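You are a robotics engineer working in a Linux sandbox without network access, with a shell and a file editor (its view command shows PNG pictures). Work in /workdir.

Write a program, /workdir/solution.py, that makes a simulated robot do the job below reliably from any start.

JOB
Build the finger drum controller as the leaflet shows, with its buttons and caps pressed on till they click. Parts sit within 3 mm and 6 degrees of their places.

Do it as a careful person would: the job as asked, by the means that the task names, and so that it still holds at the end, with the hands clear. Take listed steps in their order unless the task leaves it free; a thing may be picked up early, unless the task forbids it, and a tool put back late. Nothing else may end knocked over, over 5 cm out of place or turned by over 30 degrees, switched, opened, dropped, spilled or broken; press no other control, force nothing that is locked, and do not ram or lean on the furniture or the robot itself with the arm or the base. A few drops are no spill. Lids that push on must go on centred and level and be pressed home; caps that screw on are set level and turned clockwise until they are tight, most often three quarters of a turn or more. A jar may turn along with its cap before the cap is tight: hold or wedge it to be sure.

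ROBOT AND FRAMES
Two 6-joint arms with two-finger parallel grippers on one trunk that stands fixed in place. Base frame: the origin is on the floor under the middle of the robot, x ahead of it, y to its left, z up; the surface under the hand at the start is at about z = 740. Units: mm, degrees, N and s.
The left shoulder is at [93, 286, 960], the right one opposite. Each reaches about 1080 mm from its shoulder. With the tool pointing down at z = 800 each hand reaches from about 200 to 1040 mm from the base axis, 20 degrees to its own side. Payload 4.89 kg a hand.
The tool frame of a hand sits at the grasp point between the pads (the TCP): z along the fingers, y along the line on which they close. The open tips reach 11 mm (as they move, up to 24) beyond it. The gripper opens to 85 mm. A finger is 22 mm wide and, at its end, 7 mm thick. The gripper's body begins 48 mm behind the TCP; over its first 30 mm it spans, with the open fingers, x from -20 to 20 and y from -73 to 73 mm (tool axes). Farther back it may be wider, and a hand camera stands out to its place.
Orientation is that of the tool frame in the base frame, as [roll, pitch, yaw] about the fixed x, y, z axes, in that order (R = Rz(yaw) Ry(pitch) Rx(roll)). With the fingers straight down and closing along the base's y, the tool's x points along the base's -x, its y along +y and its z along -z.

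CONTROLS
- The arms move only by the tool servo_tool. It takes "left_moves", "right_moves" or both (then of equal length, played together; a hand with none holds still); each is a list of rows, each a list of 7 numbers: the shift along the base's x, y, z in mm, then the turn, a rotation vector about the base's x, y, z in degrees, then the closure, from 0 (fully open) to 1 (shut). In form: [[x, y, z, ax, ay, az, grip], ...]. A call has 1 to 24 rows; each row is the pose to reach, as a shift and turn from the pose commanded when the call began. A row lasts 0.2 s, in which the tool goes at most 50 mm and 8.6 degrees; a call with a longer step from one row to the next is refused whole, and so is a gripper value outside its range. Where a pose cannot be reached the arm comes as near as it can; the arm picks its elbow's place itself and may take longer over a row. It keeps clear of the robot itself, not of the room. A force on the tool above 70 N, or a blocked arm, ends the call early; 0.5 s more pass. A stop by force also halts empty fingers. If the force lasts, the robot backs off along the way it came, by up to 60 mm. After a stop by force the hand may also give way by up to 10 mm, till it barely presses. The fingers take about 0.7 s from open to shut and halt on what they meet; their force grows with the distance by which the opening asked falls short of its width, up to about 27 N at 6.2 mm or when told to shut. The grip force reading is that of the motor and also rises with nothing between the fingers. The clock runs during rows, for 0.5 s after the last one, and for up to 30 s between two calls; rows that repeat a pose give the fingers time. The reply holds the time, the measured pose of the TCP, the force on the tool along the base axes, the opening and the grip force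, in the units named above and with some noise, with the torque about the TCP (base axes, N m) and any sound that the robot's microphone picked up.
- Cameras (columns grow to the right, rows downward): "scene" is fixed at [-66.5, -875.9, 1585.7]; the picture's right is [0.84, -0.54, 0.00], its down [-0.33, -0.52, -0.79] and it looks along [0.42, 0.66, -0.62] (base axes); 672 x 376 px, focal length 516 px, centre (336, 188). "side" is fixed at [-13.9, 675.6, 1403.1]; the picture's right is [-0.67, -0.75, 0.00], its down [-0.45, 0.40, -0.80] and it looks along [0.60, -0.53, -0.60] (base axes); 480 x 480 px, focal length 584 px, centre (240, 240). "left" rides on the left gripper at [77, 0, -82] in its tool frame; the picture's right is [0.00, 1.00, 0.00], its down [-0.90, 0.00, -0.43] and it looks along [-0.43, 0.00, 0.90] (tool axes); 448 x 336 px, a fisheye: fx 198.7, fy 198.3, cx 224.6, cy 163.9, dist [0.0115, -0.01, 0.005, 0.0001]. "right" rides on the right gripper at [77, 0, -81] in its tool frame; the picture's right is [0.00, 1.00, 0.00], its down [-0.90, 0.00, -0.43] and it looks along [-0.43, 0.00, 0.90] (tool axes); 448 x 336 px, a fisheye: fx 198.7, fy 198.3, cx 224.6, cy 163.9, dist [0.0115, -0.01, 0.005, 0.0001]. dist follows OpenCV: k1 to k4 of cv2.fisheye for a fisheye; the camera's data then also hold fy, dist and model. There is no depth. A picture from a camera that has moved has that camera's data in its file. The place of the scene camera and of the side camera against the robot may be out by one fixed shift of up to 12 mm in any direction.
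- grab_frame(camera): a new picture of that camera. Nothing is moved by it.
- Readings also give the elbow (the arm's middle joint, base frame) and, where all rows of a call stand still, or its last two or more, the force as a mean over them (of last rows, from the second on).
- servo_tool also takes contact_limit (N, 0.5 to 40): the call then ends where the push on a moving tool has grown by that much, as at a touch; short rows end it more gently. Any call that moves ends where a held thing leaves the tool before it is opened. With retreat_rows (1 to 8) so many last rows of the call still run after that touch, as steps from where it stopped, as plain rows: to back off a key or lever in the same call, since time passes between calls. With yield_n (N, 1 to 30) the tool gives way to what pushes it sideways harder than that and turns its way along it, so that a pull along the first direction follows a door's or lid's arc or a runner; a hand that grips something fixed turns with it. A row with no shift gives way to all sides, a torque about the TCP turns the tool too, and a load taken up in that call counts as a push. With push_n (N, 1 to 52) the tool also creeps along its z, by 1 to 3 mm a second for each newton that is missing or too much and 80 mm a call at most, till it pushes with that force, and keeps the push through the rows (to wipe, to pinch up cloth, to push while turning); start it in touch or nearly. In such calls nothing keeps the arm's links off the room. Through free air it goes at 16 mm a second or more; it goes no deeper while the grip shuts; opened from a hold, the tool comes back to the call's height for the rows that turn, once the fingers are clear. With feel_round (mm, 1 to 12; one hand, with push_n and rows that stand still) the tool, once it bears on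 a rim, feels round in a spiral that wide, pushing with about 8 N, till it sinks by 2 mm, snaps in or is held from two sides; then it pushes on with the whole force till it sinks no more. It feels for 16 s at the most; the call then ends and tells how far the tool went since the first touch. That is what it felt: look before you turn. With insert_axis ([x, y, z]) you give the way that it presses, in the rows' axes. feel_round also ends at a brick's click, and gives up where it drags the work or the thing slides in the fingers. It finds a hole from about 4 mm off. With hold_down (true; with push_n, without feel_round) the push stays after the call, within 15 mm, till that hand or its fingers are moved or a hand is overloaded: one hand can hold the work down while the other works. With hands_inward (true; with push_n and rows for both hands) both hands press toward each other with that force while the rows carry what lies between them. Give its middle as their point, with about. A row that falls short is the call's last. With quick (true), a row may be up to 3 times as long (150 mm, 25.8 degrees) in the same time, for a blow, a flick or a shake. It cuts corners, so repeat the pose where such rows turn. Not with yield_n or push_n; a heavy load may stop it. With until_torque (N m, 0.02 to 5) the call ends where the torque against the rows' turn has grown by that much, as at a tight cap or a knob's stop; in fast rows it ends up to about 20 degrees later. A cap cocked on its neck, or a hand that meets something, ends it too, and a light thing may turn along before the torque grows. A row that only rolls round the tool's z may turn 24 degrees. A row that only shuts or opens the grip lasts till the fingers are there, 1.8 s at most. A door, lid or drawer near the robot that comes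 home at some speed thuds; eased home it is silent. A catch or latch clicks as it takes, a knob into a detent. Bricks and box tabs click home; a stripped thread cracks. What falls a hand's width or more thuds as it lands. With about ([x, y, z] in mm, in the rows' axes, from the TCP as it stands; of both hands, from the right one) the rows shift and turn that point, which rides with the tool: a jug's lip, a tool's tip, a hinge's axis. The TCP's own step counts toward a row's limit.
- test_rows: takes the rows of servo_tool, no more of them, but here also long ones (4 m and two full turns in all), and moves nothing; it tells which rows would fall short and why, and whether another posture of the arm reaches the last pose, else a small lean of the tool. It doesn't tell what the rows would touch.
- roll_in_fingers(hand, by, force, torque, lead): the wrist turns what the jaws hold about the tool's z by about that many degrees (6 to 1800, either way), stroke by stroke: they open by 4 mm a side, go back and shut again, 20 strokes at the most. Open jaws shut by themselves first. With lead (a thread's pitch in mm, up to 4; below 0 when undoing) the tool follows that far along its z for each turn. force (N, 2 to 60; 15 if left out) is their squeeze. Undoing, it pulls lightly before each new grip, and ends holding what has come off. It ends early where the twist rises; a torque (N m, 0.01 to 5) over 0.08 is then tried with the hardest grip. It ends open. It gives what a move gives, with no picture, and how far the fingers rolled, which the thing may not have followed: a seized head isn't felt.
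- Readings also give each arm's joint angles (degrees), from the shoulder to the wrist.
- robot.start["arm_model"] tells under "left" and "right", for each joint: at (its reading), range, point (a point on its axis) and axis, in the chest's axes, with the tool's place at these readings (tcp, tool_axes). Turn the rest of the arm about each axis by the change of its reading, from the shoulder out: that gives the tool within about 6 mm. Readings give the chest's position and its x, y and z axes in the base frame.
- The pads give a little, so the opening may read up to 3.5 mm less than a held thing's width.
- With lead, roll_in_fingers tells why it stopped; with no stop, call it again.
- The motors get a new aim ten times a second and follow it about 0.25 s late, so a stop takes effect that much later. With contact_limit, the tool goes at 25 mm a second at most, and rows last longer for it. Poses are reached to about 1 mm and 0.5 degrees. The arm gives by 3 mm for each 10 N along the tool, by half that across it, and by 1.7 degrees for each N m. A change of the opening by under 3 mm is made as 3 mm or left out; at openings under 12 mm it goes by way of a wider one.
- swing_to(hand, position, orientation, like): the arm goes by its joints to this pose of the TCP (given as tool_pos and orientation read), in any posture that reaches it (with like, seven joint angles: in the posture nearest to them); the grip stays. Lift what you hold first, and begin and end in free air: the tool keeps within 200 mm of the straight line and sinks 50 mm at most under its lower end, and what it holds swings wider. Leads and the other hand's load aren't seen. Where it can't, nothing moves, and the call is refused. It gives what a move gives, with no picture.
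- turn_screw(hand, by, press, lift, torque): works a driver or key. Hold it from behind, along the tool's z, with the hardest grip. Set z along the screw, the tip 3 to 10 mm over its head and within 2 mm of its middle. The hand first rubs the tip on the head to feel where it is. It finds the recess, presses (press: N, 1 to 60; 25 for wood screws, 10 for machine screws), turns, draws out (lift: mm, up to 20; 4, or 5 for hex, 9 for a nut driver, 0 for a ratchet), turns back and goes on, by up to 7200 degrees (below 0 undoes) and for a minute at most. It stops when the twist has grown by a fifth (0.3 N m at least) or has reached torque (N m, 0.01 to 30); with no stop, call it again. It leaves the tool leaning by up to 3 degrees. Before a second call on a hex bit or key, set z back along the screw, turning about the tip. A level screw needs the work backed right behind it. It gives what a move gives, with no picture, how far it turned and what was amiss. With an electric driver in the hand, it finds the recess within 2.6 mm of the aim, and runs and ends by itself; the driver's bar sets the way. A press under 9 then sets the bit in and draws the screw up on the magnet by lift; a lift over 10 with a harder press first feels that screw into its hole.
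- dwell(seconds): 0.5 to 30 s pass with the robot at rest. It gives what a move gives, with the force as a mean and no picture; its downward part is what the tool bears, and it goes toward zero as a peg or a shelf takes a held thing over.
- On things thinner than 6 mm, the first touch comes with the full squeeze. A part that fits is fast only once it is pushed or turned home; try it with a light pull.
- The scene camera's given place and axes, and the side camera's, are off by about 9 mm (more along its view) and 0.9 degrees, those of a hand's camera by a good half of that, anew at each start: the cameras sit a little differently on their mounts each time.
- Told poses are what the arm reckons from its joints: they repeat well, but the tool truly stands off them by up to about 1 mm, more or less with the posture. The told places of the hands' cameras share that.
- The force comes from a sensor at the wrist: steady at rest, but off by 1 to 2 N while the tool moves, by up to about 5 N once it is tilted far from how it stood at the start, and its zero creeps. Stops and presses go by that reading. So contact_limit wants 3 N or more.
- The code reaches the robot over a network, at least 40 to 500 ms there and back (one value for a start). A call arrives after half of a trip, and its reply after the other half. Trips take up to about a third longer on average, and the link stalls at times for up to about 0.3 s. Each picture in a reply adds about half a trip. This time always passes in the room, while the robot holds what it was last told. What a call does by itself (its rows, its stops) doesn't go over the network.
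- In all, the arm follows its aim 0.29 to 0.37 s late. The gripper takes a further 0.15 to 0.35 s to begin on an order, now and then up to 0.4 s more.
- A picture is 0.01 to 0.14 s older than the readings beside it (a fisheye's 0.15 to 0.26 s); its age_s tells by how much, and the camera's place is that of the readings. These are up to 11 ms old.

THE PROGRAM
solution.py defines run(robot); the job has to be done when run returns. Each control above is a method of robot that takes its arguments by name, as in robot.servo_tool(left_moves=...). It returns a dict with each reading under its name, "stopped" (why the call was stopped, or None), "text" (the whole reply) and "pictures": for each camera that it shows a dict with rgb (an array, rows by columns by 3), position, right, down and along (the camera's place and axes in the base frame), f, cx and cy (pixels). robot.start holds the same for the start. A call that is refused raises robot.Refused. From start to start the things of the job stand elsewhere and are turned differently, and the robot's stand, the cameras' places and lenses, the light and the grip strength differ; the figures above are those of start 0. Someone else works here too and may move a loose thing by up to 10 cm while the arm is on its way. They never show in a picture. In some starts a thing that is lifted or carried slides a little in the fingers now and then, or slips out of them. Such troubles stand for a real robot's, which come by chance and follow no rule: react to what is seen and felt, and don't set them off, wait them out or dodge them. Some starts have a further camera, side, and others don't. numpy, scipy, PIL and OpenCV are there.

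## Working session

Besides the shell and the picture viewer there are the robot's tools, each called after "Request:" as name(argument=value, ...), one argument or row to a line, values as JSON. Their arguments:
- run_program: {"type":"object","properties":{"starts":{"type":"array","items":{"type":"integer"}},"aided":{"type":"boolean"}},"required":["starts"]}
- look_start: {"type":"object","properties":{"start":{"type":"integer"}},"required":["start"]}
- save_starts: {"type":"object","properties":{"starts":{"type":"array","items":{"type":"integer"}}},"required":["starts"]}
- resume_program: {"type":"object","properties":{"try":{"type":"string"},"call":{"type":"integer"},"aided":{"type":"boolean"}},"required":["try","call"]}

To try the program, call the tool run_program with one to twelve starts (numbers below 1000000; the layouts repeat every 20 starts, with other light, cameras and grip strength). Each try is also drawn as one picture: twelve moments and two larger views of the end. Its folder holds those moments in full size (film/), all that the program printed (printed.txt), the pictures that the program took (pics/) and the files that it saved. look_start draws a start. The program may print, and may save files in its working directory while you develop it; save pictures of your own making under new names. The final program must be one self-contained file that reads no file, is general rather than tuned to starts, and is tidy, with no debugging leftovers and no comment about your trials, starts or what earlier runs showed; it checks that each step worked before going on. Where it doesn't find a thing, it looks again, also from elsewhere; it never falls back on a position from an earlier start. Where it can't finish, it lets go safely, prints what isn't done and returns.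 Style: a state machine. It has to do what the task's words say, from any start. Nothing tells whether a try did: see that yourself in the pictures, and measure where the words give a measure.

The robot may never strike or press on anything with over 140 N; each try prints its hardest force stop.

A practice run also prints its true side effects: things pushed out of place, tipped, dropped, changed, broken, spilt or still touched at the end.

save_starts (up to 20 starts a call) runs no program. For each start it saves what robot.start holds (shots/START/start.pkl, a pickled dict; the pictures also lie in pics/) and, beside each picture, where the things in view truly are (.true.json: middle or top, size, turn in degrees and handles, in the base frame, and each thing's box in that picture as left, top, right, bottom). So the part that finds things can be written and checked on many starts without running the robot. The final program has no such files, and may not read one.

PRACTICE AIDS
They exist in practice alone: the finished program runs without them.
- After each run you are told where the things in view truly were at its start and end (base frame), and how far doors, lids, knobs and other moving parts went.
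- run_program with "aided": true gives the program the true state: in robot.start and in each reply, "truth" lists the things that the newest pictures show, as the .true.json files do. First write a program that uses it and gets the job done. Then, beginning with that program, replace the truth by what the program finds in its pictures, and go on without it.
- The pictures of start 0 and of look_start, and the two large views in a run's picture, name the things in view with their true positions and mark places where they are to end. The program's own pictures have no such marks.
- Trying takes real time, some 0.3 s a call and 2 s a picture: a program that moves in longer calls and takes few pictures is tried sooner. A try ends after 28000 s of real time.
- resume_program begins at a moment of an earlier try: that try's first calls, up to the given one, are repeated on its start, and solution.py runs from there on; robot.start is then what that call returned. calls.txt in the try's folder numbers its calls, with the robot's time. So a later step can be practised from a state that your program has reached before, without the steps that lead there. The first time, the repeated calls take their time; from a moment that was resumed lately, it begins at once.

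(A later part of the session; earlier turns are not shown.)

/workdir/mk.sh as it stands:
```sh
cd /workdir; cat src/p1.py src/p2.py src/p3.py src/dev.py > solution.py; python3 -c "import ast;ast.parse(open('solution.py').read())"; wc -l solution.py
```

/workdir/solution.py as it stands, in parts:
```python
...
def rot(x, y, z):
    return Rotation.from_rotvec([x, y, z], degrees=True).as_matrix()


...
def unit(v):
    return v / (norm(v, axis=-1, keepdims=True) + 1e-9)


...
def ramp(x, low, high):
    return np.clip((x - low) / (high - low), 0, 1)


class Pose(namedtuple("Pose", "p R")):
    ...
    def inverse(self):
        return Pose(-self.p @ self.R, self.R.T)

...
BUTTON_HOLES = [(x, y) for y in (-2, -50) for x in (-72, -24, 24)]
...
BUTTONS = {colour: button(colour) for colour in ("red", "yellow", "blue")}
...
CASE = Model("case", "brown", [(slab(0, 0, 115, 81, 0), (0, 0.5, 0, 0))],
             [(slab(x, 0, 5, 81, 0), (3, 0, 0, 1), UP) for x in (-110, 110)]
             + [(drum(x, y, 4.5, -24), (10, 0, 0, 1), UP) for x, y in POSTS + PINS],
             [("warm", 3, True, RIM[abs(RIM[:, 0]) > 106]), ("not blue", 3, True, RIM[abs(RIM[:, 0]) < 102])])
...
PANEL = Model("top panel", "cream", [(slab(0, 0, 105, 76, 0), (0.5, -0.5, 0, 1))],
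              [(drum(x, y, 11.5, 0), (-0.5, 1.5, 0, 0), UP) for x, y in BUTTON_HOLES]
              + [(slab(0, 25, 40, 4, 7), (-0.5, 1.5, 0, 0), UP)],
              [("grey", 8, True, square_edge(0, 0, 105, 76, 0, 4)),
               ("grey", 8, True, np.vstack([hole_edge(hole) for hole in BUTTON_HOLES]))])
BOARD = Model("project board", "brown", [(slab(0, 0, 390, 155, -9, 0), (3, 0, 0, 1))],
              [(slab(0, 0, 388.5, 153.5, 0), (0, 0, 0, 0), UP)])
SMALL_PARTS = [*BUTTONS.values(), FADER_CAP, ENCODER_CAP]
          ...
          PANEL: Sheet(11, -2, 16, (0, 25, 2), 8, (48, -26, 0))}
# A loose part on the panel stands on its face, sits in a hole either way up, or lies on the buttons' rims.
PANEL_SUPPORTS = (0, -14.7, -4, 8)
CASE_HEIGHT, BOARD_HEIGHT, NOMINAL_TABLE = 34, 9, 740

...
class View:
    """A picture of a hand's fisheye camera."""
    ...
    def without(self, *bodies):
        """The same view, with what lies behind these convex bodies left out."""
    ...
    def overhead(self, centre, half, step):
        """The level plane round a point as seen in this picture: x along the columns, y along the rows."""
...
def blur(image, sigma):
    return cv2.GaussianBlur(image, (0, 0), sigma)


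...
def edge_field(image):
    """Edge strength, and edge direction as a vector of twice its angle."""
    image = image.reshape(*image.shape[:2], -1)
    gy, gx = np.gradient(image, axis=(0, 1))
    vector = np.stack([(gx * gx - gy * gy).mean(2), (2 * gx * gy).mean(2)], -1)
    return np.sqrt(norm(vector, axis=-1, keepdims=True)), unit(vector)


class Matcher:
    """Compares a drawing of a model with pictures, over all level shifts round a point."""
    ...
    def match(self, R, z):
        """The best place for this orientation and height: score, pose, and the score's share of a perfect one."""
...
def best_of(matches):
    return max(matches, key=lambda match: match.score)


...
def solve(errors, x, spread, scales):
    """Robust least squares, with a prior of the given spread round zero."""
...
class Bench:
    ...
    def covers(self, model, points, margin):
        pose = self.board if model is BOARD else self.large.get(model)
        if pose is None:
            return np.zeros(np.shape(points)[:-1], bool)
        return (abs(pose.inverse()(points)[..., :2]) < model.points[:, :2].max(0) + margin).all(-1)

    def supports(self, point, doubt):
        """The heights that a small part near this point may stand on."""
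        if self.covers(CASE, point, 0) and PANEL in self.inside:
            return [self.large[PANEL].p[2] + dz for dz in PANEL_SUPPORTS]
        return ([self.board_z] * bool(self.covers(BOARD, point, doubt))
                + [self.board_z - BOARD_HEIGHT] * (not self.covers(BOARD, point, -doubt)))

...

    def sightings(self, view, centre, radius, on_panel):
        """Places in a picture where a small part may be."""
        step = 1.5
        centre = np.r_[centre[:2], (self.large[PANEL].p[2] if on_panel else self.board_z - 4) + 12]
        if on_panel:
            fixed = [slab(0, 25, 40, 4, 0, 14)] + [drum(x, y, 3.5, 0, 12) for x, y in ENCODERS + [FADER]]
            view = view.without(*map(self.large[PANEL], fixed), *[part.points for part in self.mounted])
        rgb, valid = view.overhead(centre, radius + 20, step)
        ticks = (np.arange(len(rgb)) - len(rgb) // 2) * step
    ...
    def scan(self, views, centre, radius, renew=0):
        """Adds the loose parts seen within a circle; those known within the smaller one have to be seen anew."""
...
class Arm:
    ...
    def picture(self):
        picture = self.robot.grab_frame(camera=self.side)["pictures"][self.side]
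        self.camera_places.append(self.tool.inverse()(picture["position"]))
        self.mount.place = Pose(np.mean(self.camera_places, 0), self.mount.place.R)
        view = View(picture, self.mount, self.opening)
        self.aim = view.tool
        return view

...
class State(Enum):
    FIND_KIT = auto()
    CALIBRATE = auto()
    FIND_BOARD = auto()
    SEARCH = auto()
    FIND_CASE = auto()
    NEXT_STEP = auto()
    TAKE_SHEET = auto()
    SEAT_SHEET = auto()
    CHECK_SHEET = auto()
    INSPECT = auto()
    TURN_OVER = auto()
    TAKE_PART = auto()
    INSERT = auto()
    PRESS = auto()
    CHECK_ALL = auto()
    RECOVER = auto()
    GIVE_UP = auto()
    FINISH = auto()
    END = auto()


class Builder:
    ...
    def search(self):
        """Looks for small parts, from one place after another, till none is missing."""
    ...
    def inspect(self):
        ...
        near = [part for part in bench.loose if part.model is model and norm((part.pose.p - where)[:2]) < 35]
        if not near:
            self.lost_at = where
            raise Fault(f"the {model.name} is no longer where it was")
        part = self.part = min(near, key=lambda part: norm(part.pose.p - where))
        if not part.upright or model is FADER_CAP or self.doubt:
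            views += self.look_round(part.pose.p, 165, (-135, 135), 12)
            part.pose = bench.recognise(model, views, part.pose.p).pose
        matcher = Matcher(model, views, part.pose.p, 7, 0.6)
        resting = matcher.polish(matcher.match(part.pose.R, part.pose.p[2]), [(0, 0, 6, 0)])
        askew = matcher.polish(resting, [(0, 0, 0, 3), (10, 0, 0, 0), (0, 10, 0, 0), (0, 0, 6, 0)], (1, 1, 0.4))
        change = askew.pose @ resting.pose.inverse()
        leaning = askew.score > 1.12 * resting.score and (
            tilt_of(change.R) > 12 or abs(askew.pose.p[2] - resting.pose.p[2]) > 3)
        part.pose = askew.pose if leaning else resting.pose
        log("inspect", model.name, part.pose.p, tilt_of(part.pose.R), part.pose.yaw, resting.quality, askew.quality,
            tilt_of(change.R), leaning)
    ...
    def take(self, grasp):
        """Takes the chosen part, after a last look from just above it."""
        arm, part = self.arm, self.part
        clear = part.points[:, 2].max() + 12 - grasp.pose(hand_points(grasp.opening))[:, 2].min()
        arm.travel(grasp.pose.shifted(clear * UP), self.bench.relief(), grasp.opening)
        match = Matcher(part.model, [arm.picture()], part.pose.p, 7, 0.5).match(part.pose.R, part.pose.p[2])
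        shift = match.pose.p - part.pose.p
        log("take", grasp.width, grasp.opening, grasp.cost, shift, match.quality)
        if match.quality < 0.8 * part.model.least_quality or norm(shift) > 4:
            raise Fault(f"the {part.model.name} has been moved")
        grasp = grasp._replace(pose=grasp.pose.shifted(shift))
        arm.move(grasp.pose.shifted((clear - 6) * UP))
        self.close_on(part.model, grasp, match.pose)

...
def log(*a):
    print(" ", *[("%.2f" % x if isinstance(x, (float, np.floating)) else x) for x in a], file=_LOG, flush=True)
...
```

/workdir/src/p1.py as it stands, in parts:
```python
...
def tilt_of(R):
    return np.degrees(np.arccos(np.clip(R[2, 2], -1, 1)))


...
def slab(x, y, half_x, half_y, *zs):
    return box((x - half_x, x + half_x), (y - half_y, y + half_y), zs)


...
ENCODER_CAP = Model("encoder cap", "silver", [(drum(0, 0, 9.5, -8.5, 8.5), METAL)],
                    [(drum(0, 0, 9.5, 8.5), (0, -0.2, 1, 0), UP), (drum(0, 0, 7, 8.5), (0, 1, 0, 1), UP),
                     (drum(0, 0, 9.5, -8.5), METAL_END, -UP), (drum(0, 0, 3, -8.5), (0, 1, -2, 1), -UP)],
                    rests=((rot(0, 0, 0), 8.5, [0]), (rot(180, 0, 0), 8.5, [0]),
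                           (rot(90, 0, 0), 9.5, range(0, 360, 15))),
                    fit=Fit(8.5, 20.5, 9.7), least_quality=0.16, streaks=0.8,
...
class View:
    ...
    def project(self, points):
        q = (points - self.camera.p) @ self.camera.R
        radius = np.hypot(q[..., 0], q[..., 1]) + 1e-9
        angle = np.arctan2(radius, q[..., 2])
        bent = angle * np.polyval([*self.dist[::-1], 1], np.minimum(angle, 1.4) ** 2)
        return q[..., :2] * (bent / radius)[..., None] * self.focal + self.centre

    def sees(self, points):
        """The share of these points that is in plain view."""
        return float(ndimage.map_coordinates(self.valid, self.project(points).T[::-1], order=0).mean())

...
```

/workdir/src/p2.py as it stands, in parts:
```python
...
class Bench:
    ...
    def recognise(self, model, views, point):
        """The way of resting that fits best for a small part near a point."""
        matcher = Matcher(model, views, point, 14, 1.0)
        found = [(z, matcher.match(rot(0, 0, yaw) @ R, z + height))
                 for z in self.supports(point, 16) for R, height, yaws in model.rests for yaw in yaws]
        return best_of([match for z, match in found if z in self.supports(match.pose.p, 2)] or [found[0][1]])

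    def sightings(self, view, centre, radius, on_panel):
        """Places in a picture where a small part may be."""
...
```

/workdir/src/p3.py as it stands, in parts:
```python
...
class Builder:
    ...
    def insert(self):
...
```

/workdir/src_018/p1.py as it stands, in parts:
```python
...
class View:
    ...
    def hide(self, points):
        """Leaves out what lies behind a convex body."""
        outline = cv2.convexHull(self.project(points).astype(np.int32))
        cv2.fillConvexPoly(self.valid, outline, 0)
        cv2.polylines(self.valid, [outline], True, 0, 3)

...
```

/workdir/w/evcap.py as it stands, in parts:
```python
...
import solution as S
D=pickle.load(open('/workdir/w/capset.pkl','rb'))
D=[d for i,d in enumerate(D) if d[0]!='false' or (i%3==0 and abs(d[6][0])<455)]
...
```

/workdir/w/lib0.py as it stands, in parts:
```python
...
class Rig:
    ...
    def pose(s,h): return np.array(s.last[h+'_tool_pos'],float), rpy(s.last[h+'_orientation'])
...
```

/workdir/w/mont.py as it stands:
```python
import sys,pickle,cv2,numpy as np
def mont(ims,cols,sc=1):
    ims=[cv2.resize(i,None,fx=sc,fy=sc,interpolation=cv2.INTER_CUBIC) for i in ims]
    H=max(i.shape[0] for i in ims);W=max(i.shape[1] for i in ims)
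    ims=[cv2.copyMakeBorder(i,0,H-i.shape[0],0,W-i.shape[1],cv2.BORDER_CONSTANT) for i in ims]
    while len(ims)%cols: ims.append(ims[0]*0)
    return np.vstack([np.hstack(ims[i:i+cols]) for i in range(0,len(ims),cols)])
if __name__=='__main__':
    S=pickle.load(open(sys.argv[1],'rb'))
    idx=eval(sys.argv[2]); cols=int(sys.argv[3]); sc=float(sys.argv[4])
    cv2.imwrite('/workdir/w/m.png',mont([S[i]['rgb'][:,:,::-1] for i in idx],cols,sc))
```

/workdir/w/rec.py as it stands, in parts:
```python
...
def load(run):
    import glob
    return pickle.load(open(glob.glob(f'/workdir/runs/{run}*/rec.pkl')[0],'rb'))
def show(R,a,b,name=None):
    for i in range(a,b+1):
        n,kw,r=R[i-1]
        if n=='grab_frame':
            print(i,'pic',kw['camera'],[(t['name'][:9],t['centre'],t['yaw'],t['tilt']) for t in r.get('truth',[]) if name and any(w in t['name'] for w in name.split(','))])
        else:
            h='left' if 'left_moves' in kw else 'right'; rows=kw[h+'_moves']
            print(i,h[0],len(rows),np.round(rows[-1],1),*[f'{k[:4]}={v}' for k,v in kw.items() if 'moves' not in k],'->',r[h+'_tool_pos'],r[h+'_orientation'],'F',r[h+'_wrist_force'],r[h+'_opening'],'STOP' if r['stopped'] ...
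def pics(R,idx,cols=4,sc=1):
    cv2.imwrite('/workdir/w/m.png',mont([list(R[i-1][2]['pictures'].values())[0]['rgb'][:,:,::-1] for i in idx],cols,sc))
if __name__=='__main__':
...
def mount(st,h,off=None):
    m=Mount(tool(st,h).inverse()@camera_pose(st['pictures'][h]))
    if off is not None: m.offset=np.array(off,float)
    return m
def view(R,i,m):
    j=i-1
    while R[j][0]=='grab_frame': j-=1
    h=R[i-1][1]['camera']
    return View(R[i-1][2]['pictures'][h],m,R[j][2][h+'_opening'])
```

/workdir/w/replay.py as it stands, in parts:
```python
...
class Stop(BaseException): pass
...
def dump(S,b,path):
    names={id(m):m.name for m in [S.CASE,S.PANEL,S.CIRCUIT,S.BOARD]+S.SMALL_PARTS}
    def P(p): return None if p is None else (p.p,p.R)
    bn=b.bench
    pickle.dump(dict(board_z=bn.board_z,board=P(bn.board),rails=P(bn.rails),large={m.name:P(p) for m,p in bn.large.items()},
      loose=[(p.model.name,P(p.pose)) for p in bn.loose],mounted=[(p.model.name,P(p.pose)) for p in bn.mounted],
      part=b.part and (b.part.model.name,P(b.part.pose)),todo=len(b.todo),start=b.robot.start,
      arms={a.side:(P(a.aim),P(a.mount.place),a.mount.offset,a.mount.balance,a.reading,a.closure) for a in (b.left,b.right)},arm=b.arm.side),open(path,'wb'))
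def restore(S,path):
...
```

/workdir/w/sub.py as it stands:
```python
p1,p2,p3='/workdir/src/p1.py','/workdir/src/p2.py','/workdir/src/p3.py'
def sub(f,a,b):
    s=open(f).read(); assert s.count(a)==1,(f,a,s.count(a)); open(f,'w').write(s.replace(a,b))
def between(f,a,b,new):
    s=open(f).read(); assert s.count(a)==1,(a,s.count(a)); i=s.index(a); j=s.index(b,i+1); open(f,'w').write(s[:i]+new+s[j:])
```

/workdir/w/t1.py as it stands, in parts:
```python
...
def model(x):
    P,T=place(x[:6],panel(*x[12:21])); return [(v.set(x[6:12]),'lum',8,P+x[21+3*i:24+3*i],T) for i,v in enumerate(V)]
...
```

View /workdir/w/m.png

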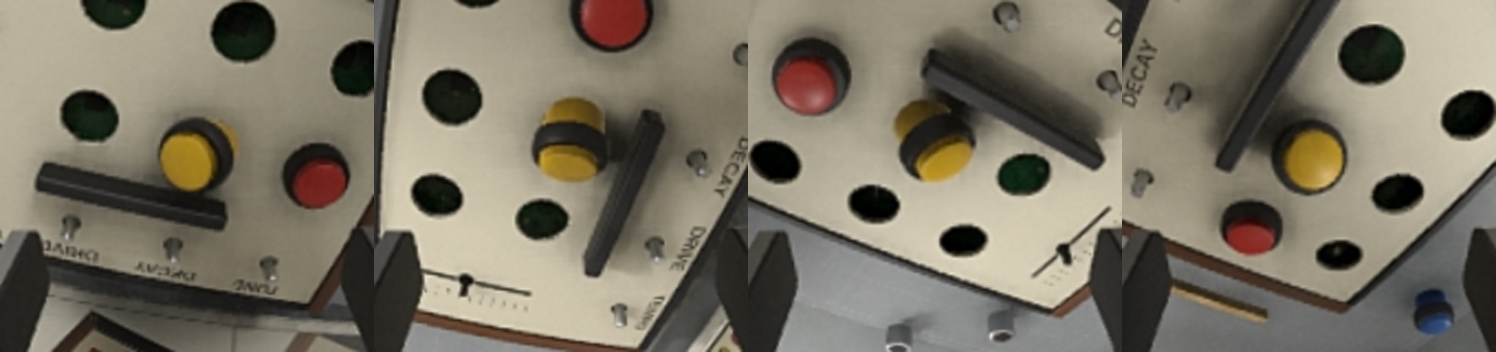

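```bash
cd /workdir; for d in runs/01[3-9]*; do awk -v d=$(basename $d) '/^  == /{s=$2" "$3} /!!!!/{ if ($0 !~ /injected|no longer where|in sight/) print d, s, substr($0,14,110)}' $d/log.txt 2>/dev/null; done | grep -E "left the tool|no longer held|slipped|closed to|moved" | cut -c1-170; python3 - <<'E'
import sys; sys.path.insert(0,'w')
from rec import *
st,R=load('019_start50')
idx=[i for i in range(497,720) if R[i-1][0]=='grab_frame']
m={h:mount(st,h) for h in('left','right')}
out=[]
for i in idx:
    h=R[i-1][1]['camera']; v=view(R,i,m[h]); p=np.array([686,16,790.])
    d=norm(v.camera.p-p)
    if v.sees(p+slab(0,0,10,10,0))==1 and d<230:
        u=v.project(p).astype(int); im=R[i-1][2]['pictures'][h]['rgb'][:,:,::-1]
        c=cv2.getRectSubPix(np.ascontiguousarray(im),(80,80),(float(u[0]),float(u[1])))
        c=cv2.resize(c,None,fx=3,fy=3,interpolation=cv2.INTER_CUBIC); cv2.putText(c,f'{i} {d:.0f}',(3,14),0,0.5,(0,0,255)); out.append(c)
cv2.imwrite('w/m.png',mont(out[:12],6))
print([t for t in R[idx[-1]-1][2]['truth'] if 'cap' in t['name']][:1])
E
```

```text
013_start3 TAKE_SHEET #52 'the fingers closed to 23.9 mm, not on the circuit board')
013_start3 TAKE_SHEET #68 'the fingers closed to 23.9 mm, not on the circuit board')
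013_start3 TAKE_SHEET #84 'the fingers closed to 23.9 mm, not on the circuit board')
013_start3 TAKE_SHEET #100 'the fingers closed to 23.9 mm, not on the circuit board')
013_start3 TAKE_SHEET #116 'the fingers closed to 23.9 mm, not on the circuit board')
013_start3 TAKE_SHEET #132 'the fingers closed to 23.9 mm, not on the circuit board')
013_start3 TAKE_SHEET #148 'the fingers closed to 23.9 mm, not on the circuit board')
013_start3 TAKE_SHEET #164 'the fingers closed to 23.9 mm, not on the circuit board')
013_start3 TAKE_SHEET #180 'the fingers closed to 23.9 mm, not on the circuit board')
013_start3 TAKE_SHEET #196 'the fingers closed to 23.9 mm, not on the circuit board')
018_start20 TAKE_PART #362 'the encoder cap has been moved')
018_start28 INSERT #206 "the left arm's move ended early: stopped in row 4 (left hand): the held thing left the tool; the commanded po
018_start29 INSERT #278 "the left arm's move ended early: stopped in row 13 (left hand): the held thing left the tool; the commanded p
018_start30 SEAT_SHEET #94 "the left arm's move ended early: stopped in row 8 (left hand): the held thing left the tool; the commanded po
018_start33 TAKE_PART #247 'the encoder cap has been moved')
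018_start34 TAKE_SHEET #79 "the left arm's move ended early: stopped in row 4 (left hand): the held thing left the tool; the commanded po
018_start34 TAKE_SHEET #109 "the left arm's move ended early: stopped in row 4 (left hand): the held thing left the tool; the commanded po
018_start38 INSERT #299 "the right arm's move ended early: stopped in row 15 (right hand): the held thing left the tool; the commanded
019_start46 TAKE_PART #322 'the yellow button has been moved')
019_start49 TURN_OVER #209 "the left arm's move ended early: stopped in row 9 (left hand): the held thing left the tool; the commanded po
019_start53 TAKE_SHEET #50 'the circuit board has been moved')
019_start53 INSERT #539 "the right arm's move ended early: stopped in row 10 (right hand): the held thing left the tool; the commanded
019_start59 TAKE_SHEET #69 "the right arm's move ended early: stopped in row 4 (right hand): the held thing left the tool; the commanded 
019_start67 TAKE_PART #347 "the right arm's move ended early: stopped in row 4 (right hand): the held thing left the tool; the commanded 
[{'name': 'silver encoder cap', 'centre': [691.0, 147.0, 791.0], 'size': [19.0, 19.0, 17.0], 'yaw': -168.0, 'tilt': 0, 'foot_top_z': [782.0, 799.0]}]
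```

View /workdir/w/m.png

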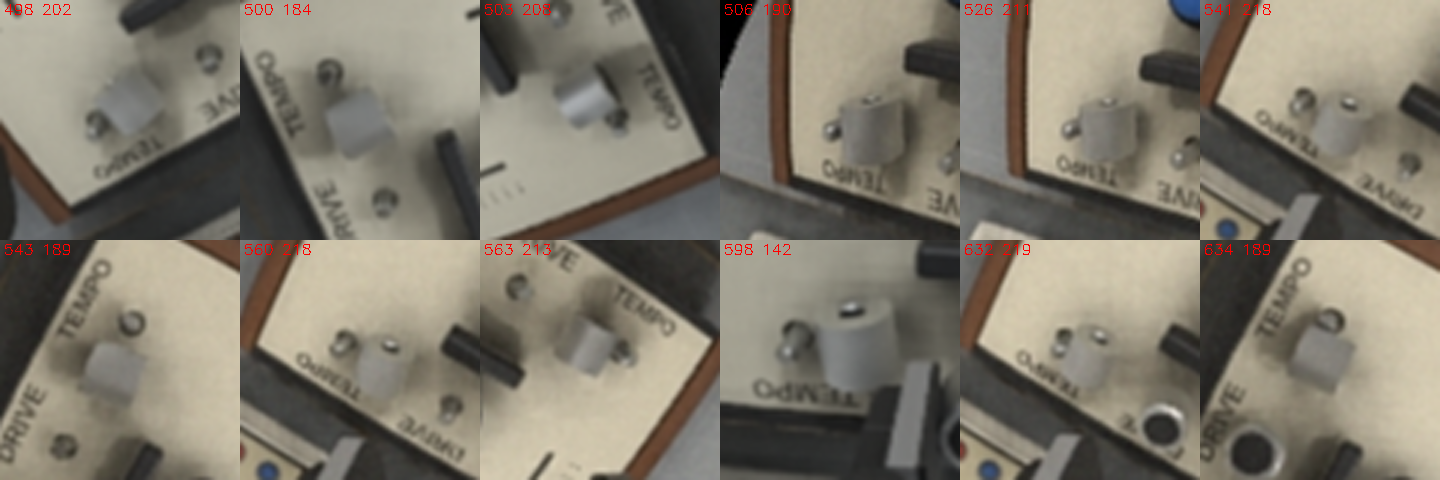

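```bash
cd /workdir; cat > w/evpanel.py <<'E'
"""offline scans near the case from recorded runs: python3 w/evpanel.py make | run [filter]"""
import sys,glob,re,pickle,os,time
sys.path.insert(0,'/workdir'); sys.path.insert(0,'/workdir/w')
import solution as S
from solution import *
from replay import restore
import rec
def sets():
    out=[]
    for d in sorted(glob.glob('/workdir/runs/0[12][0-9]_*')):
        run=os.path.basename(d)
        if not os.path.exists(d+'/states.pkl') or run<'018': continue
        marks=[(m.group(1),int(m.group(2))) for m in re.finditer(r'== (\w+) #(\d+)',open(d+'/log.txt').read())]
        ST=pickle.load(open(d+'/states.pkl','rb')); st,R=pickle.load(open(d+'/rec.pkl','rb'))
        if 'truth' not in st: continue
        for (s,n),(_,n2) in zip(marks,marks[1:]):
            if s not in('SEARCH','INSPECT') or n not in ST or ST[n]['todo']>11: continue
            idx=[i for i in range(n+1,n2+1) if R[i-1][0]=='grab_frame']
            groups=[idx[:3],idx[3:6]] if s=='SEARCH' else [idx[:2]]
            for g in groups:
                if len(g)<2: continue
                D=ST[n]; ms={}
                pics=[]
                for i in g:
                    j=i-1
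                    while R[j][0]=='grab_frame': j-=1
                    h=R[i-1][1]['camera']; pics.append((h,R[i-1][2]['pictures'][h],R[j][2][h+'_opening']))
                # the point looked at
                A=np.zeros((3,3));b=np.zeros(3)
                for h,p,_ in pics:
                    a=np.array(p['along']);P=np.eye(3)-np.outer(a,a);A+=P;b+=P@np.array(p['position'])
                c=np.linalg.solve(A,b)
                case=Pose(*D['large']['case']); l=case.inverse()(c)
                if (abs(l[:2])<[150,115]).all():
                    truth={(t['name'],tuple(t['centre'])):t for i in g for t in R[i-1][2]['truth']}
                    out.append(dict(run=run,n=n,s=s,g=g,pics=pics,c=c,truth=list(truth.values()),D=D,start={k:v for k,v in st.items()}))
    return out
def build(e):
    pickle.dump(dict(e['D'],start=e['start']),open(f'/tmp/st{os.getpid()}.pkl','wb'))
    b=restore(S,f'/tmp/st{os.getpid()}.pkl'); S._LOG=open(os.devnull,'w')
    return b,[View(p,getattr(b,h).mount,o) for h,p,o in e['pics']]
def kind(n): return next((m for m in SMALL_PARTS if m.name.split()[0] in n and m.name.split()[1] in n),None)
def one(e):
    b,views=build(e); bn=b.bench
    bn.loose=[p for p in bn.loose if not bn.covers(CASE,p.pose.p,45)]
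    old=list(bn.loose); logs=[]
    S.log=lambda *a: logs.append(a)
    rad=190 if e['s']=='SEARCH' else 60
    t0=time.time(); bn.scan(views,e['c'],rad); 
    T=[t for t in e['truth'] if kind(t['name']) and bn.covers(CASE,np.array(t['centre']),45) and norm((t['centre']-e['c'])[:2])<rad-10
       and not any(norm(p.pose.p-t['centre'])<6 for p in bn.mounted)]
    txt=[]
    for a in logs:
        if 'found' not in a[0]: continue
        p=a[2]; hit=[t for t in e['truth'] if kind(t['name']) and kind(t['name']).name==a[1] and norm(p-t['centre'])<12]
        T=[t for t in T if t not in hit]
        txt.append(f"{'ok' if hit else 'FALSE'} {a[1][:7]} {bn.large[PANEL].inverse()(p).round()} t{a[3]:.0f}"+(f"/{hit[0]['tilt']} e{norm(p-hit[0]['centre']):.1f}" if hit else '')+f" q{a[4]:.2f} v{a[5]}")
    txt+=[f"MISS {t['name'][:12]} {bn.large[PANEL].inverse()(t['centre']).round()} t{t['tilt']}" for t in T]
    return f"{e['run'][2:]} #{e['g'][0]} {e['s'][0]} {time.time()-t0:.0f}s: "+' | '.join(txt) if txt else None
if __name__=='__main__':
    if sys.argv[1]=='make':
        E=sets(); pickle.dump(E,open('/workdir/w/panelset.pkl','wb')); print(len(E))
    else:
        E=pickle.load(open('/workdir/w/panelset.pkl','rb'))
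        if len(sys.argv)>2: E=[e for e in E if re.search(sys.argv[2],e['run'])]
        from multiprocessing import Pool
        with Pool(2) as P:
            for r in P.imap(one,E):
                if r: print(r,flush=True)
E
export OMP_NUM_THREADS=1; time python3 w/evpanel.py make; time python3 w/evpanel.py run > w/ev0.txt; grep -o -E "ok|FALSE|MISS" w/ev0.txt | sort | uniq -c; grep -E "ok enc|MISS" w/ev0.txt | sed -E 's/FALSE[^|]*\|?//g' | cut -c1-200
```

```text
83
     95 FALSE
     12 MISS
     38 ok
9_start42 #412 S 12s: ok encoder [ 73. 125. -23.] t90/90 e1.4 q0.34 v3 |  
9_start49 #405 S 27s:  MISS silver encod [-34. -91. -22.] t90
9_start50 #498 S 44s:   MISS silver encod [55. 49.  9.] t90
9_start50 #532 S 19s:  MISS silver encod [55. 49.  9.] t90
9_start50 #539 S 27s:   MISS silver encod [55. 49.  9.] t90
9_start50 #558 S 27s:  MISS silver encod [55. 49.  9.] t90
9_start50 #630 S 30s:   MISS silver encod [60. 48.  9.] t90
9_start50 #684 I 15s: MISS silver encod [60. 48.  9.] t90
9_start50 #690 S 24s: ok encoder [60. 48. 10.] t90/90 e1.0 q0.19 v3
9_start50 #698 I 9s: MISS silver encod [60. 48.  9.] t90
9_start50 #704 S 44s: MISS silver encod [60. 48.  9.] t90
9_start50 #711 S 34s:   MISS silver encod [60. 48.  9.] t90
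9_start50 #771 S 18s:  MISS silver encod [60. 48.  9.] t90
9_start50 #778 S 28s:  MISS silver encod [60. 48.  9.] t90
9_start53 #244 S 29s: ok red but [ -35. -100.  -19.] t77/77 e1.4 q0.54 v3 | ok encoder [148. -96. -24.] t0/0 e0.0 q0.48 v1 |   
9_start53 #333 I 0s: ok encoder [148. -98. -24.] t0/0 e1.0 q0.49 v2
9_start53 #352 S 15s:  ok encoder [  4. -67.   9.] t90/89 e0.0 q0.35 v2
9_start53 #360 I 3s: ok encoder [  4. -66.   9.] t90/89 e1.0 q0.32 v2
9_start56 #544 S 22s: ok encoder [147. -82. -24.] t0/0 e2.0 q0.49 v3 | 
9_start56 #558 I 0s: ok encoder [147. -82. -24.] t0/0 e2.0 q0.45 v2
9_start58 #147 S 36s: ok yellow  [-42. -96. -19.] t0/0 e1.0 q0.51 v3 | ok encoder [  50. -105.  -24.] t0/0 e0.0 q0.47 v3 |      
9_start58 #288 I 1s: ok encoder [  50. -106.  -24.] t0/0 e1.0 q0.48 v2
9_start58 #294 I 0s: ok encoder [  50. -105.  -24.] t0/0 e0.0 q0.46 v2
9_start59 #344 S 22s:  ok encoder [ 108. -141.  -23.] t90/90 e2.0 q0.31 v3
9_start61 #392 S 24s: ok encoder [173. -95. -24.] t0/0 e1.0 q0.51 v3
9_start67 #275 I 1s: ok encoder [142.  47. -23.] t0/0 e1.0 q0.46 v2
real	0m3.342s
user	0m2.038s
sys	0m1.070s

real	8m57.349s
user	17m14.470s
sys	0m2.331s
```

```bash
cd /workdir; grep MISS w/ev0.txt | grep -v start50 | cut -c1-250; cat > w/miss.py <<'E'
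import sys; sys.path.insert(0,'/workdir/w')
from evpanel import *
from mont import mont
E=pickle.load(open('/workdir/w/panelset.pkl','rb'))
out=[]
for key in sys.argv[1:]:
    r,n=key.split(':')
    e=next(e for e in E if e['run'].endswith(r) and e['g'][0]==int(n)); b,views=build(e); bn=b.bench
    bn.loose=[p for p in bn.loose if not bn.covers(CASE,p.pose.p,45)]
    for t in e['truth']:
        p=np.array(t['centre'],float)
        if kind(t['name']) is ENCODER_CAP and bn.covers(CASE,p,25) and not any(norm(q.pose.p-p)<6 for q in bn.mounted):
            print(key,t['centre'],t['tilt'],t['yaw'])
            for v in views:
                g=[(np.round(norm((q-p)[:2]))) for on in (False,True) for m,q in bn.sightings(v,e['c'],190,on) if m is ENCODER_CAP and norm((q-p)[:2])<25]
                print('   sees',v.sees(p+slab(0,0,10,10,0)),'dist',round(norm(v.camera.p-p)),'guesses',g)
                u=v.project(p); c=cv2.getRectSubPix(np.ascontiguousarray(v.rgb[:,:,::-1]),(80,80),(float(u[0]),float(u[1])))
                out.append(cv2.resize(np.clip(c,0,255).astype(np.uint8),None,fx=3,fy=3,interpolation=cv2.INTER_CUBIC))
            m=bn.recognise(ENCODER_CAP,[v for v in views if v.sees(p+slab(0,0,10,10,0))==1],p); print('   recog',m.pose.p.round(),tilt_of(m.pose.R).round(),m.quality)
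cv2.imwrite('/workdir/w/m.png',mont(out,6))
E
python3 w/miss.py 49:405 50:498 50:630 53:352
```

```text
9_start49 #405 S 27s: FALSE encoder [-96.  67.  -5.] t90 q0.27 v2 | MISS silver encod [-34. -91. -22.] t90
49:405 [606.0, 201.0, 758.0] 90 91.0
   sees 1.0 dist 241 guesses [np.float64(12.0)]
   sees 1.0 dist 222 guesses [np.float64(12.0), np.float64(6.0)]
   sees 1.0 dist 261 guesses []
   recog [604. 201. 758.] 90.0 0.020669324
50:498 [687.0, 21.0, 790.0] 90 97.0
   sees 1.0 dist 204 guesses [np.float64(19.0), np.float64(16.0)]
   sees 1.0 dist 189 guesses [np.float64(14.0), np.float64(18.0)]
   sees 1.0 dist 208 guesses [np.float64(7.0)]
   recog [686.  20. 787.] 90.0 0.060519736
50:630 [686.0, 16.0, 790.0] 90 94.0
   sees 1.0 dist 244 guesses [np.float64(17.0)]
   sees 1.0 dist 224 guesses [np.float64(11.0)]
   sees 1.0 dist 195 guesses [np.float64(15.0), np.float64(8.0)]
   recog [687.  16. 787.] 90.0 0.018328173
53:352 [671.0, 71.0, 790.0] 89 -35.0
   sees 0.25 dist 228 guesses []
   sees 1.0 dist 184 guesses [np.float64(8.0)]
   sees 1.0 dist 240 guesses [np.float64(8.0)]
   recog [671.  72. 790.] 90.0 0.3230958
```

View /workdir/w/m.png

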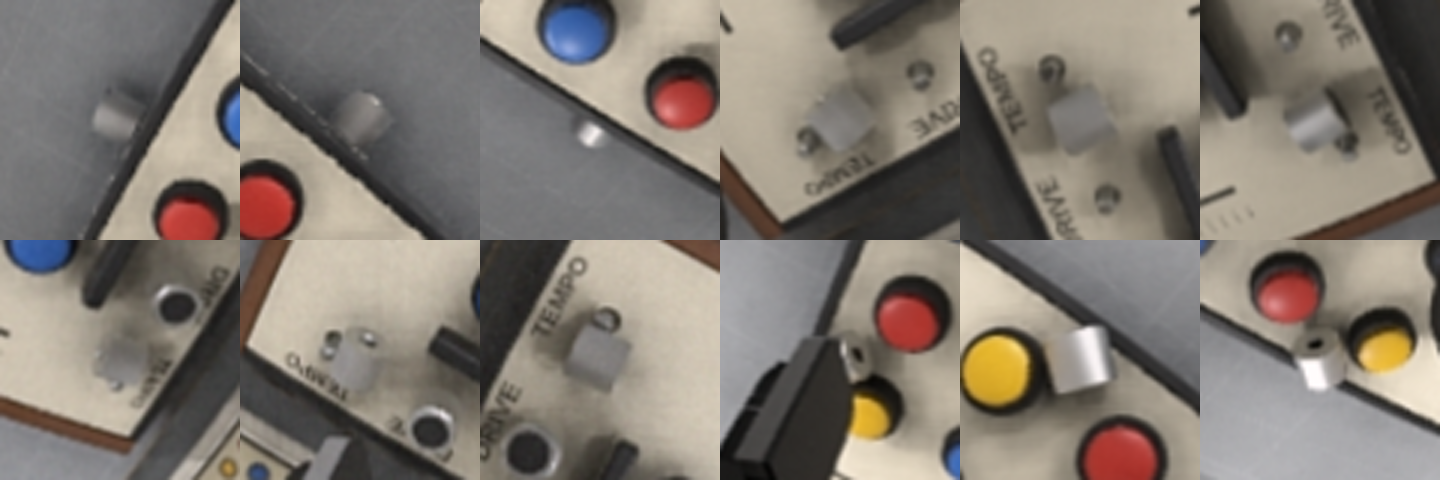

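```bash
cd /workdir; cat > w/capset.py <<'E'
"""collects cap candidates (true and false) from recorded aided runs -> w/capset/<run>.pkl"""
import sys,glob,re,pickle,os,time
sys.path.insert(0,'/workdir'); sys.path.insert(0,'/workdir/w')
import solution as S
from solution import *
from evpanel import build,kind
def close_views(views,point):
    cube = point + slab(0, 0, 10, 10, 0)
    seeing = sorted((view for view in views if view.sees(cube) == 1), key=lambda v: norm(v.camera.p - point))
    return [view for view in seeing[:4] if norm(view.camera.p - point) < 1.5 * norm(seeing[0].camera.p - point)]
def one(d):
    run=os.path.basename(d); out=[]
    if os.path.exists(f'/workdir/w/capset/{run}.pkl'): return run,'have'
    marks=[(m.group(1),int(m.group(2))) for m in re.finditer(r'== (\w+) #(\d+)',open(d+'/log.txt').read())]
    ST=pickle.load(open(d+'/states.pkl','rb')); st,R=pickle.load(open(d+'/rec.pkl','rb'))
    if 'truth' not in st: return run,'no truth'
    first=True
    for (s0,n0),(s,n),(_,n2) in zip(marks,marks[1:],marks[2:]):
        if s not in('SEARCH','INSPECT') or n not in ST: continue
        idx=[i for i in range((n0 if s0=='FIND_BOARD' else n)+1,n2+1) if R[i-1][0]=='grab_frame']
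        groups=[idx[:6]] if s0=='FIND_BOARD' else [idx[:3],idx[3:6],idx[6:13],idx[-4:] if len(idx)>20 else []] if s=='SEARCH' else [idx[:2]]
        for g in groups:
            if len(g)<2: continue
            pics=[]
            for i in g:
                j=i-1
                while R[j][0]=='grab_frame': j-=1
                h=R[i-1][1]['camera']; pics.append((h,R[i-1][2]['pictures'][h],R[j][2][h+'_opening']))
            truth=list({(t['name'],tuple(t['centre'])):t for i in g for t in R[i-1][2]['truth']}.values())
            e=dict(run=run,n=n,s=s,g=g,pics=pics,truth=truth,D=ST[n],start=st,cands=[])
            b,views=build(e); bn=b.bench
            small=[t for t in truth if kind(t['name'])]
            c=np.mean([v.camera.p for v in views],0)
            for t in small:
                p=np.array(t['centre'],float); cv=close_views(views,p)
                if kind(t['name']) is ENCODER_CAP and cv and norm(cv[0].camera.p-p)<(200 if s=='INSPECT' else 330) and not any(norm(q.pose.p-p)<6 for q in bn.mounted):
                    if t['tilt']>20 or s0=='FIND_BOARD' or bn.covers(CASE,p,40): e['cands'].append((p+[3,-3,0],t,[views.index(v) for v in cv]))
            if s=='SEARCH':
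                tried=[]
                for v in views:
                    cen=v.camera.p*[1,1,0]
                    for on in ((False,True) if PANEL in bn.inside else (False,)):
                        for m,p in bn.sightings(v,cen,330,on):
                            cv=close_views(views,p)
                            if m is ENCODER_CAP and cv and all(norm((p-t['centre'])[:2])>(14 if any(norm(q.pose.p-t['centre'])<6 for q in bn.mounted) else 30) for t in small) and all(norm((p-q)[:2])>12 for q in tried):
                                tried.append(p); e['cands'].append((p,None,[views.index(v) for v in cv]))
            if e['cands']: out.append(e)
    pickle.dump(out,open(f'/workdir/w/capset/{run}.pkl','wb'))
    return run,sum(c[1] is not None for e in out for c in e['cands']),sum(c[1] is None for e in out for c in e['cands'])
if __name__=='__main__':
    os.makedirs('/workdir/w/capset',exist_ok=True)
    from multiprocessing import Pool
    with Pool(2) as P:
        print([r for r in P.imap(one,[d for d in sorted(glob.glob('/workdir/runs/0[12][0-9]_*')) if os.path.exists(d+'/states.pkl')])])
E
export OMP_NUM_THREADS=1; time python3 w/capset.py
```

```text
[('019_start40', 3, 82), ('019_start42', 6, 37), ('019_start46', 4, 33), ('019_start49', 5, 37), ('019_start50', 27, 211), ('019_start53', 9, 21), ('019_start54', 4, 11), ('019_start56', 6, 42), ('019_start58', 11, 21), ('019_start59', 12, 12), ('019_start61', 4, 13), ('019_start67', 5, 11)]
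real	1m38.646s
user	2m45.593s
sys	0m16.086s
```

```bash
cd /workdir/w; cat > e.py <<'E'
from sub import *
between(p2,'    def supports(self, point, doubt):','    def sightings(','''    def supports(self, model, point, doubt):
        """The heights that a small part near this point may stand on."""
        if not self.on_panel(point):
            return ([self.board_z] * bool(self.covers(BOARD, point, doubt))
                    + [self.board_z - BOARD_HEIGHT] * (not self.covers(BOARD, point, -doubt)))
        panel, heights = self.large[PANEL], {0}
        for hole in (panel([*hole, 0]) for hole in BUTTON_HOLES):
            distance = norm((hole - point)[:2]) - doubt
            if any(norm(part.pose.p - hole) < 5 for part in self.mounted):
                heights.update([ON_BUTTONS] * bool(distance < 22))
            elif model in BUTTONS.values() and distance < 4:
                heights.update(IN_HOLE)
        return [panel.p[2] + height for height in sorted(heights)]

    def on_panel(self, point):
        return PANEL in self.inside and self.covers(CASE, point, 0)

    def matcher(self, model, views, point, reach, step):
        """For a small part, which the case may partly hide."""
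        if not self.covers(CASE, point, 0):
            views = [view.without(self.large[CASE](CASE.points)) for view in views]
        return Matcher(model, views, point, reach, step)

    def recognise(self, model, views, point):
        """The way of resting that fits best for a small part near a point."""
        matcher = self.matcher(model, views, point, 14, 1.0)
        found = [(z, matcher.match(rot(0, 0, yaw) @ R, z + height))
                 for z in self.supports(model, point, 16) for R, height, yaws in model.rests for yaw in yaws]
        possible = [match for z, match in found if z in self.supports(model, match.pose.p, 2)]
        return best_of(possible) if possible else found[0][1]._replace(quality=0)

''')
sub(p1,'''# A loose part on the panel stands on its face, sits in a hole either way up, or lies on the buttons' rims.
PANEL_SUPPORTS = (0, -14.7, -4, 8)
''','''# How high over the panel a loose part rests on the buttons' rims, and a button in a hole, either way up.
ON_BUTTONS, IN_HOLE = 8, (-14.7, -4)
''')
sub(p3,"matcher = Matcher(model, views, part.pose.p, 7, 0.6)","matcher = bench.matcher(model, views, part.pose.p, 7, 0.6)")
sub(p3,"match = Matcher(part.model, [arm.picture()], part.pose.p, 7, 0.5).match(part.pose.R, part.pose.p[2])",
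"match = self.bench.matcher(part.model, [arm.picture()], part.pose.p, 7, 0.5).match(part.pose.R, part.pose.p[2])")
E
python3 e.py; cd ..; sh mk.sh; cat > w/capterms.py <<'E'
"""per-term score maps for each cap candidate -> w/capterms/<run>.pkl"""
import sys,glob,pickle,os,time
sys.path.insert(0,'/workdir'); sys.path.insert(0,'/workdir/w')
import solution as S
from solution import *
from evpanel import build
NAMES=['sat','dark_side','dark_ends','relief','edge7','edge3','edge3c','outline','streak7','streak3','busy7','busy3','side','around3']
def feats(m,view):
    rgb, valid = view.overhead(m.centre, (m.half + m.reach) * m.step, m.step)
    pixel = max(norm(view.camera.p - m.centre) / view.focal[0] / m.step, 1)
    rgb = blur(rgb, 0.6 * pixel); grey = rgb.mean(2)
    ground = np.percentile(grey[valid > 0.5], 65) + 5 if valid.max() > 0.5 else 100
    dark = ramp(rgb.max(2) / ground, 0.8, 0.45)
    relief = np.tanh((grey - blur(grey, 2.5 * pixel)) / (0.12 * ground))
    sat=ramp((rgb.max(2)-rgb.min(2))/(rgb.max(2)+8),0.08,0.16)
    s,d=edge_field(rgb/ground); s7=np.tanh(s*pixel/0.07); s3=np.tanh(s*pixel/0.03)
    ch=blur(3*(rgb-grey[...,None])/(grey[...,None]+20),0.5*pixel)
    sc,dc=edge_field(np.dstack([rgb/ground,ch])*2**.5); sc=np.tanh(sc*pixel/0.04)
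    V=valid[...,None]
    F=dict(sat=sat[...,None],dark=2*dark[...,None]-1,relief=relief[...,None],e7=s7*d,e3=s3*d,ec=sc*dc,one=np.ones_like(V),s7=s7,s3=s3)
    return {k:(v*V).astype(np.float32) for k,v in F.items()}
def draw(m,pose,eye):
    size, fine = 2 * m.half + 1, 3
    layers = list(m.model.solids)+[(points, surface) for points, surface, facing in m.model.marks if pose.R @ facing @ (eye - pose(points[0])) > 0]
    canvas = np.zeros((size * fine, size * fine), np.uint8)
    for index, (points, _) in enumerate(layers):
        rays = pose(points) - eye
        flat = (eye + rays * (m.centre[2] - eye[2]) / rays[:, 2:] - m.centre)[:, :2]
        pixels = (flat / m.step + m.half + 0.5) * fine - 0.5
        cv2.fillConvexPoly(canvas, cv2.convexHull(np.round(pixels * 16).astype(np.int32)), index + 1, shift=4)
    palette = np.float32([(0, 0, 0, 0, 0)] + [(*surface[:3], surface[3], 1 - surface[3]) for _, surface in layers])
    paint = cv2.resize(palette[canvas], (size, size), interpolation=cv2.INTER_AREA)
    st, di = edge_field(blur(np.ascontiguousarray(paint[..., 3:]), 0.7)); st = np.minimum(st, 0.25) * 12
    x, y = unit(np.cross(pose.R[:, 2], eye - pose.p)[:2])
    side = cv2.resize(np.float32(canvas == 1), (size, size), interpolation=cv2.INTER_AREA)[...,None]
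    body = cv2.resize(np.float32(canvas > 0), (size, size), interpolation=cv2.INTER_AREA)
    inner=side*(st<0.3); sk=inner*[x*x-y*y,2*x*y]
    ring=((cv2.dilate(body,cv2.getStructuringElement(cv2.MORPH_ELLIPSE,(13,13)))>0.5)&(body<0.1))[...,None]*(st<0.3)
    T=[('sat',side),('dark',side),('dark',paint[...,1:2]+0.2*side),('relief',paint[...,2:3]),('e7',st*di),('e3',st*di),('ec',st*di),('one',st),('e7',sk),('e3',sk),('s7',inner),('s3',inner),('one',inner),('s3',ring)]
    return [(k,np.float32(t)) for k,t in T], [abs(paint[...,1:3]).sum(), st.sum(), inner.sum()]
def one(f):
    out=[]; run=os.path.basename(f)
    if os.path.exists('/workdir/w/capterms/'+run): return
    for e in pickle.load(open(f,'rb')):
        b,views=build(e); bn=b.bench
        for p,t,vi in e['cands']:
            vs=[views[i] for i in vi]
            if not bn.covers(CASE,p,0): vs=[v.without(bn.large[CASE](CASE.points)) for v in vs]
            m=Matcher(ENCODER_CAP,[],p,12,1.0); F=[feats(m,v) for v in vs]
            maps=[];poses=[];tot=[]
            for z in bn.supports(ENCODER_CAP,p,8):
                for R,h,yaws in ENCODER_CAP.rests:
                    for yaw in yaws:
                        pose=Pose(np.r_[p[:2],z+h],rot(0,0,yaw)@R); M=0;P=0
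                        for v,ff in zip(vs,F):
                            T,s=draw(m,pose,v.camera.p); P=P+np.array(s)
                            M=M+np.array([cv2.matchTemplate(ff[k],tt,cv2.TM_CCORR) for k,tt in T])
                        maps.append((M/P[1]).astype(np.float16)); poses.append((z+h,tilt_of(R),yaw)); tot.append(P/P[1])
            out.append(dict(run=e['run'],g=e['g'][0],p=p,t=t,nv=len(vs),maps=np.array(maps),poses=np.array(poses),tot=np.array(tot),panel=bool(bn.on_panel(p)),local=bn.large[CASE].inverse()(p),dist=norm(vs[0].camera.p-p)))
    pickle.dump(out,open('/workdir/w/capterms/'+run,'wb'))
if __name__=='__main__':
    os.makedirs('/workdir/w/capterms',exist_ok=True)
    from multiprocessing import Pool
    with Pool(2) as P: list(P.imap_unordered(one,sorted(glob.glob('/workdir/w/capset/*.pkl'),key=lambda f:-os.path.getsize(f))))
E
export OMP_NUM_THREADS=1; time python3 w/capterms.py; du -sh w/capterms
```

```text
1770 solution.py
295M	w/capterms
real	5m22.110s
user	10m25.968s
sys	0m1.236s
```

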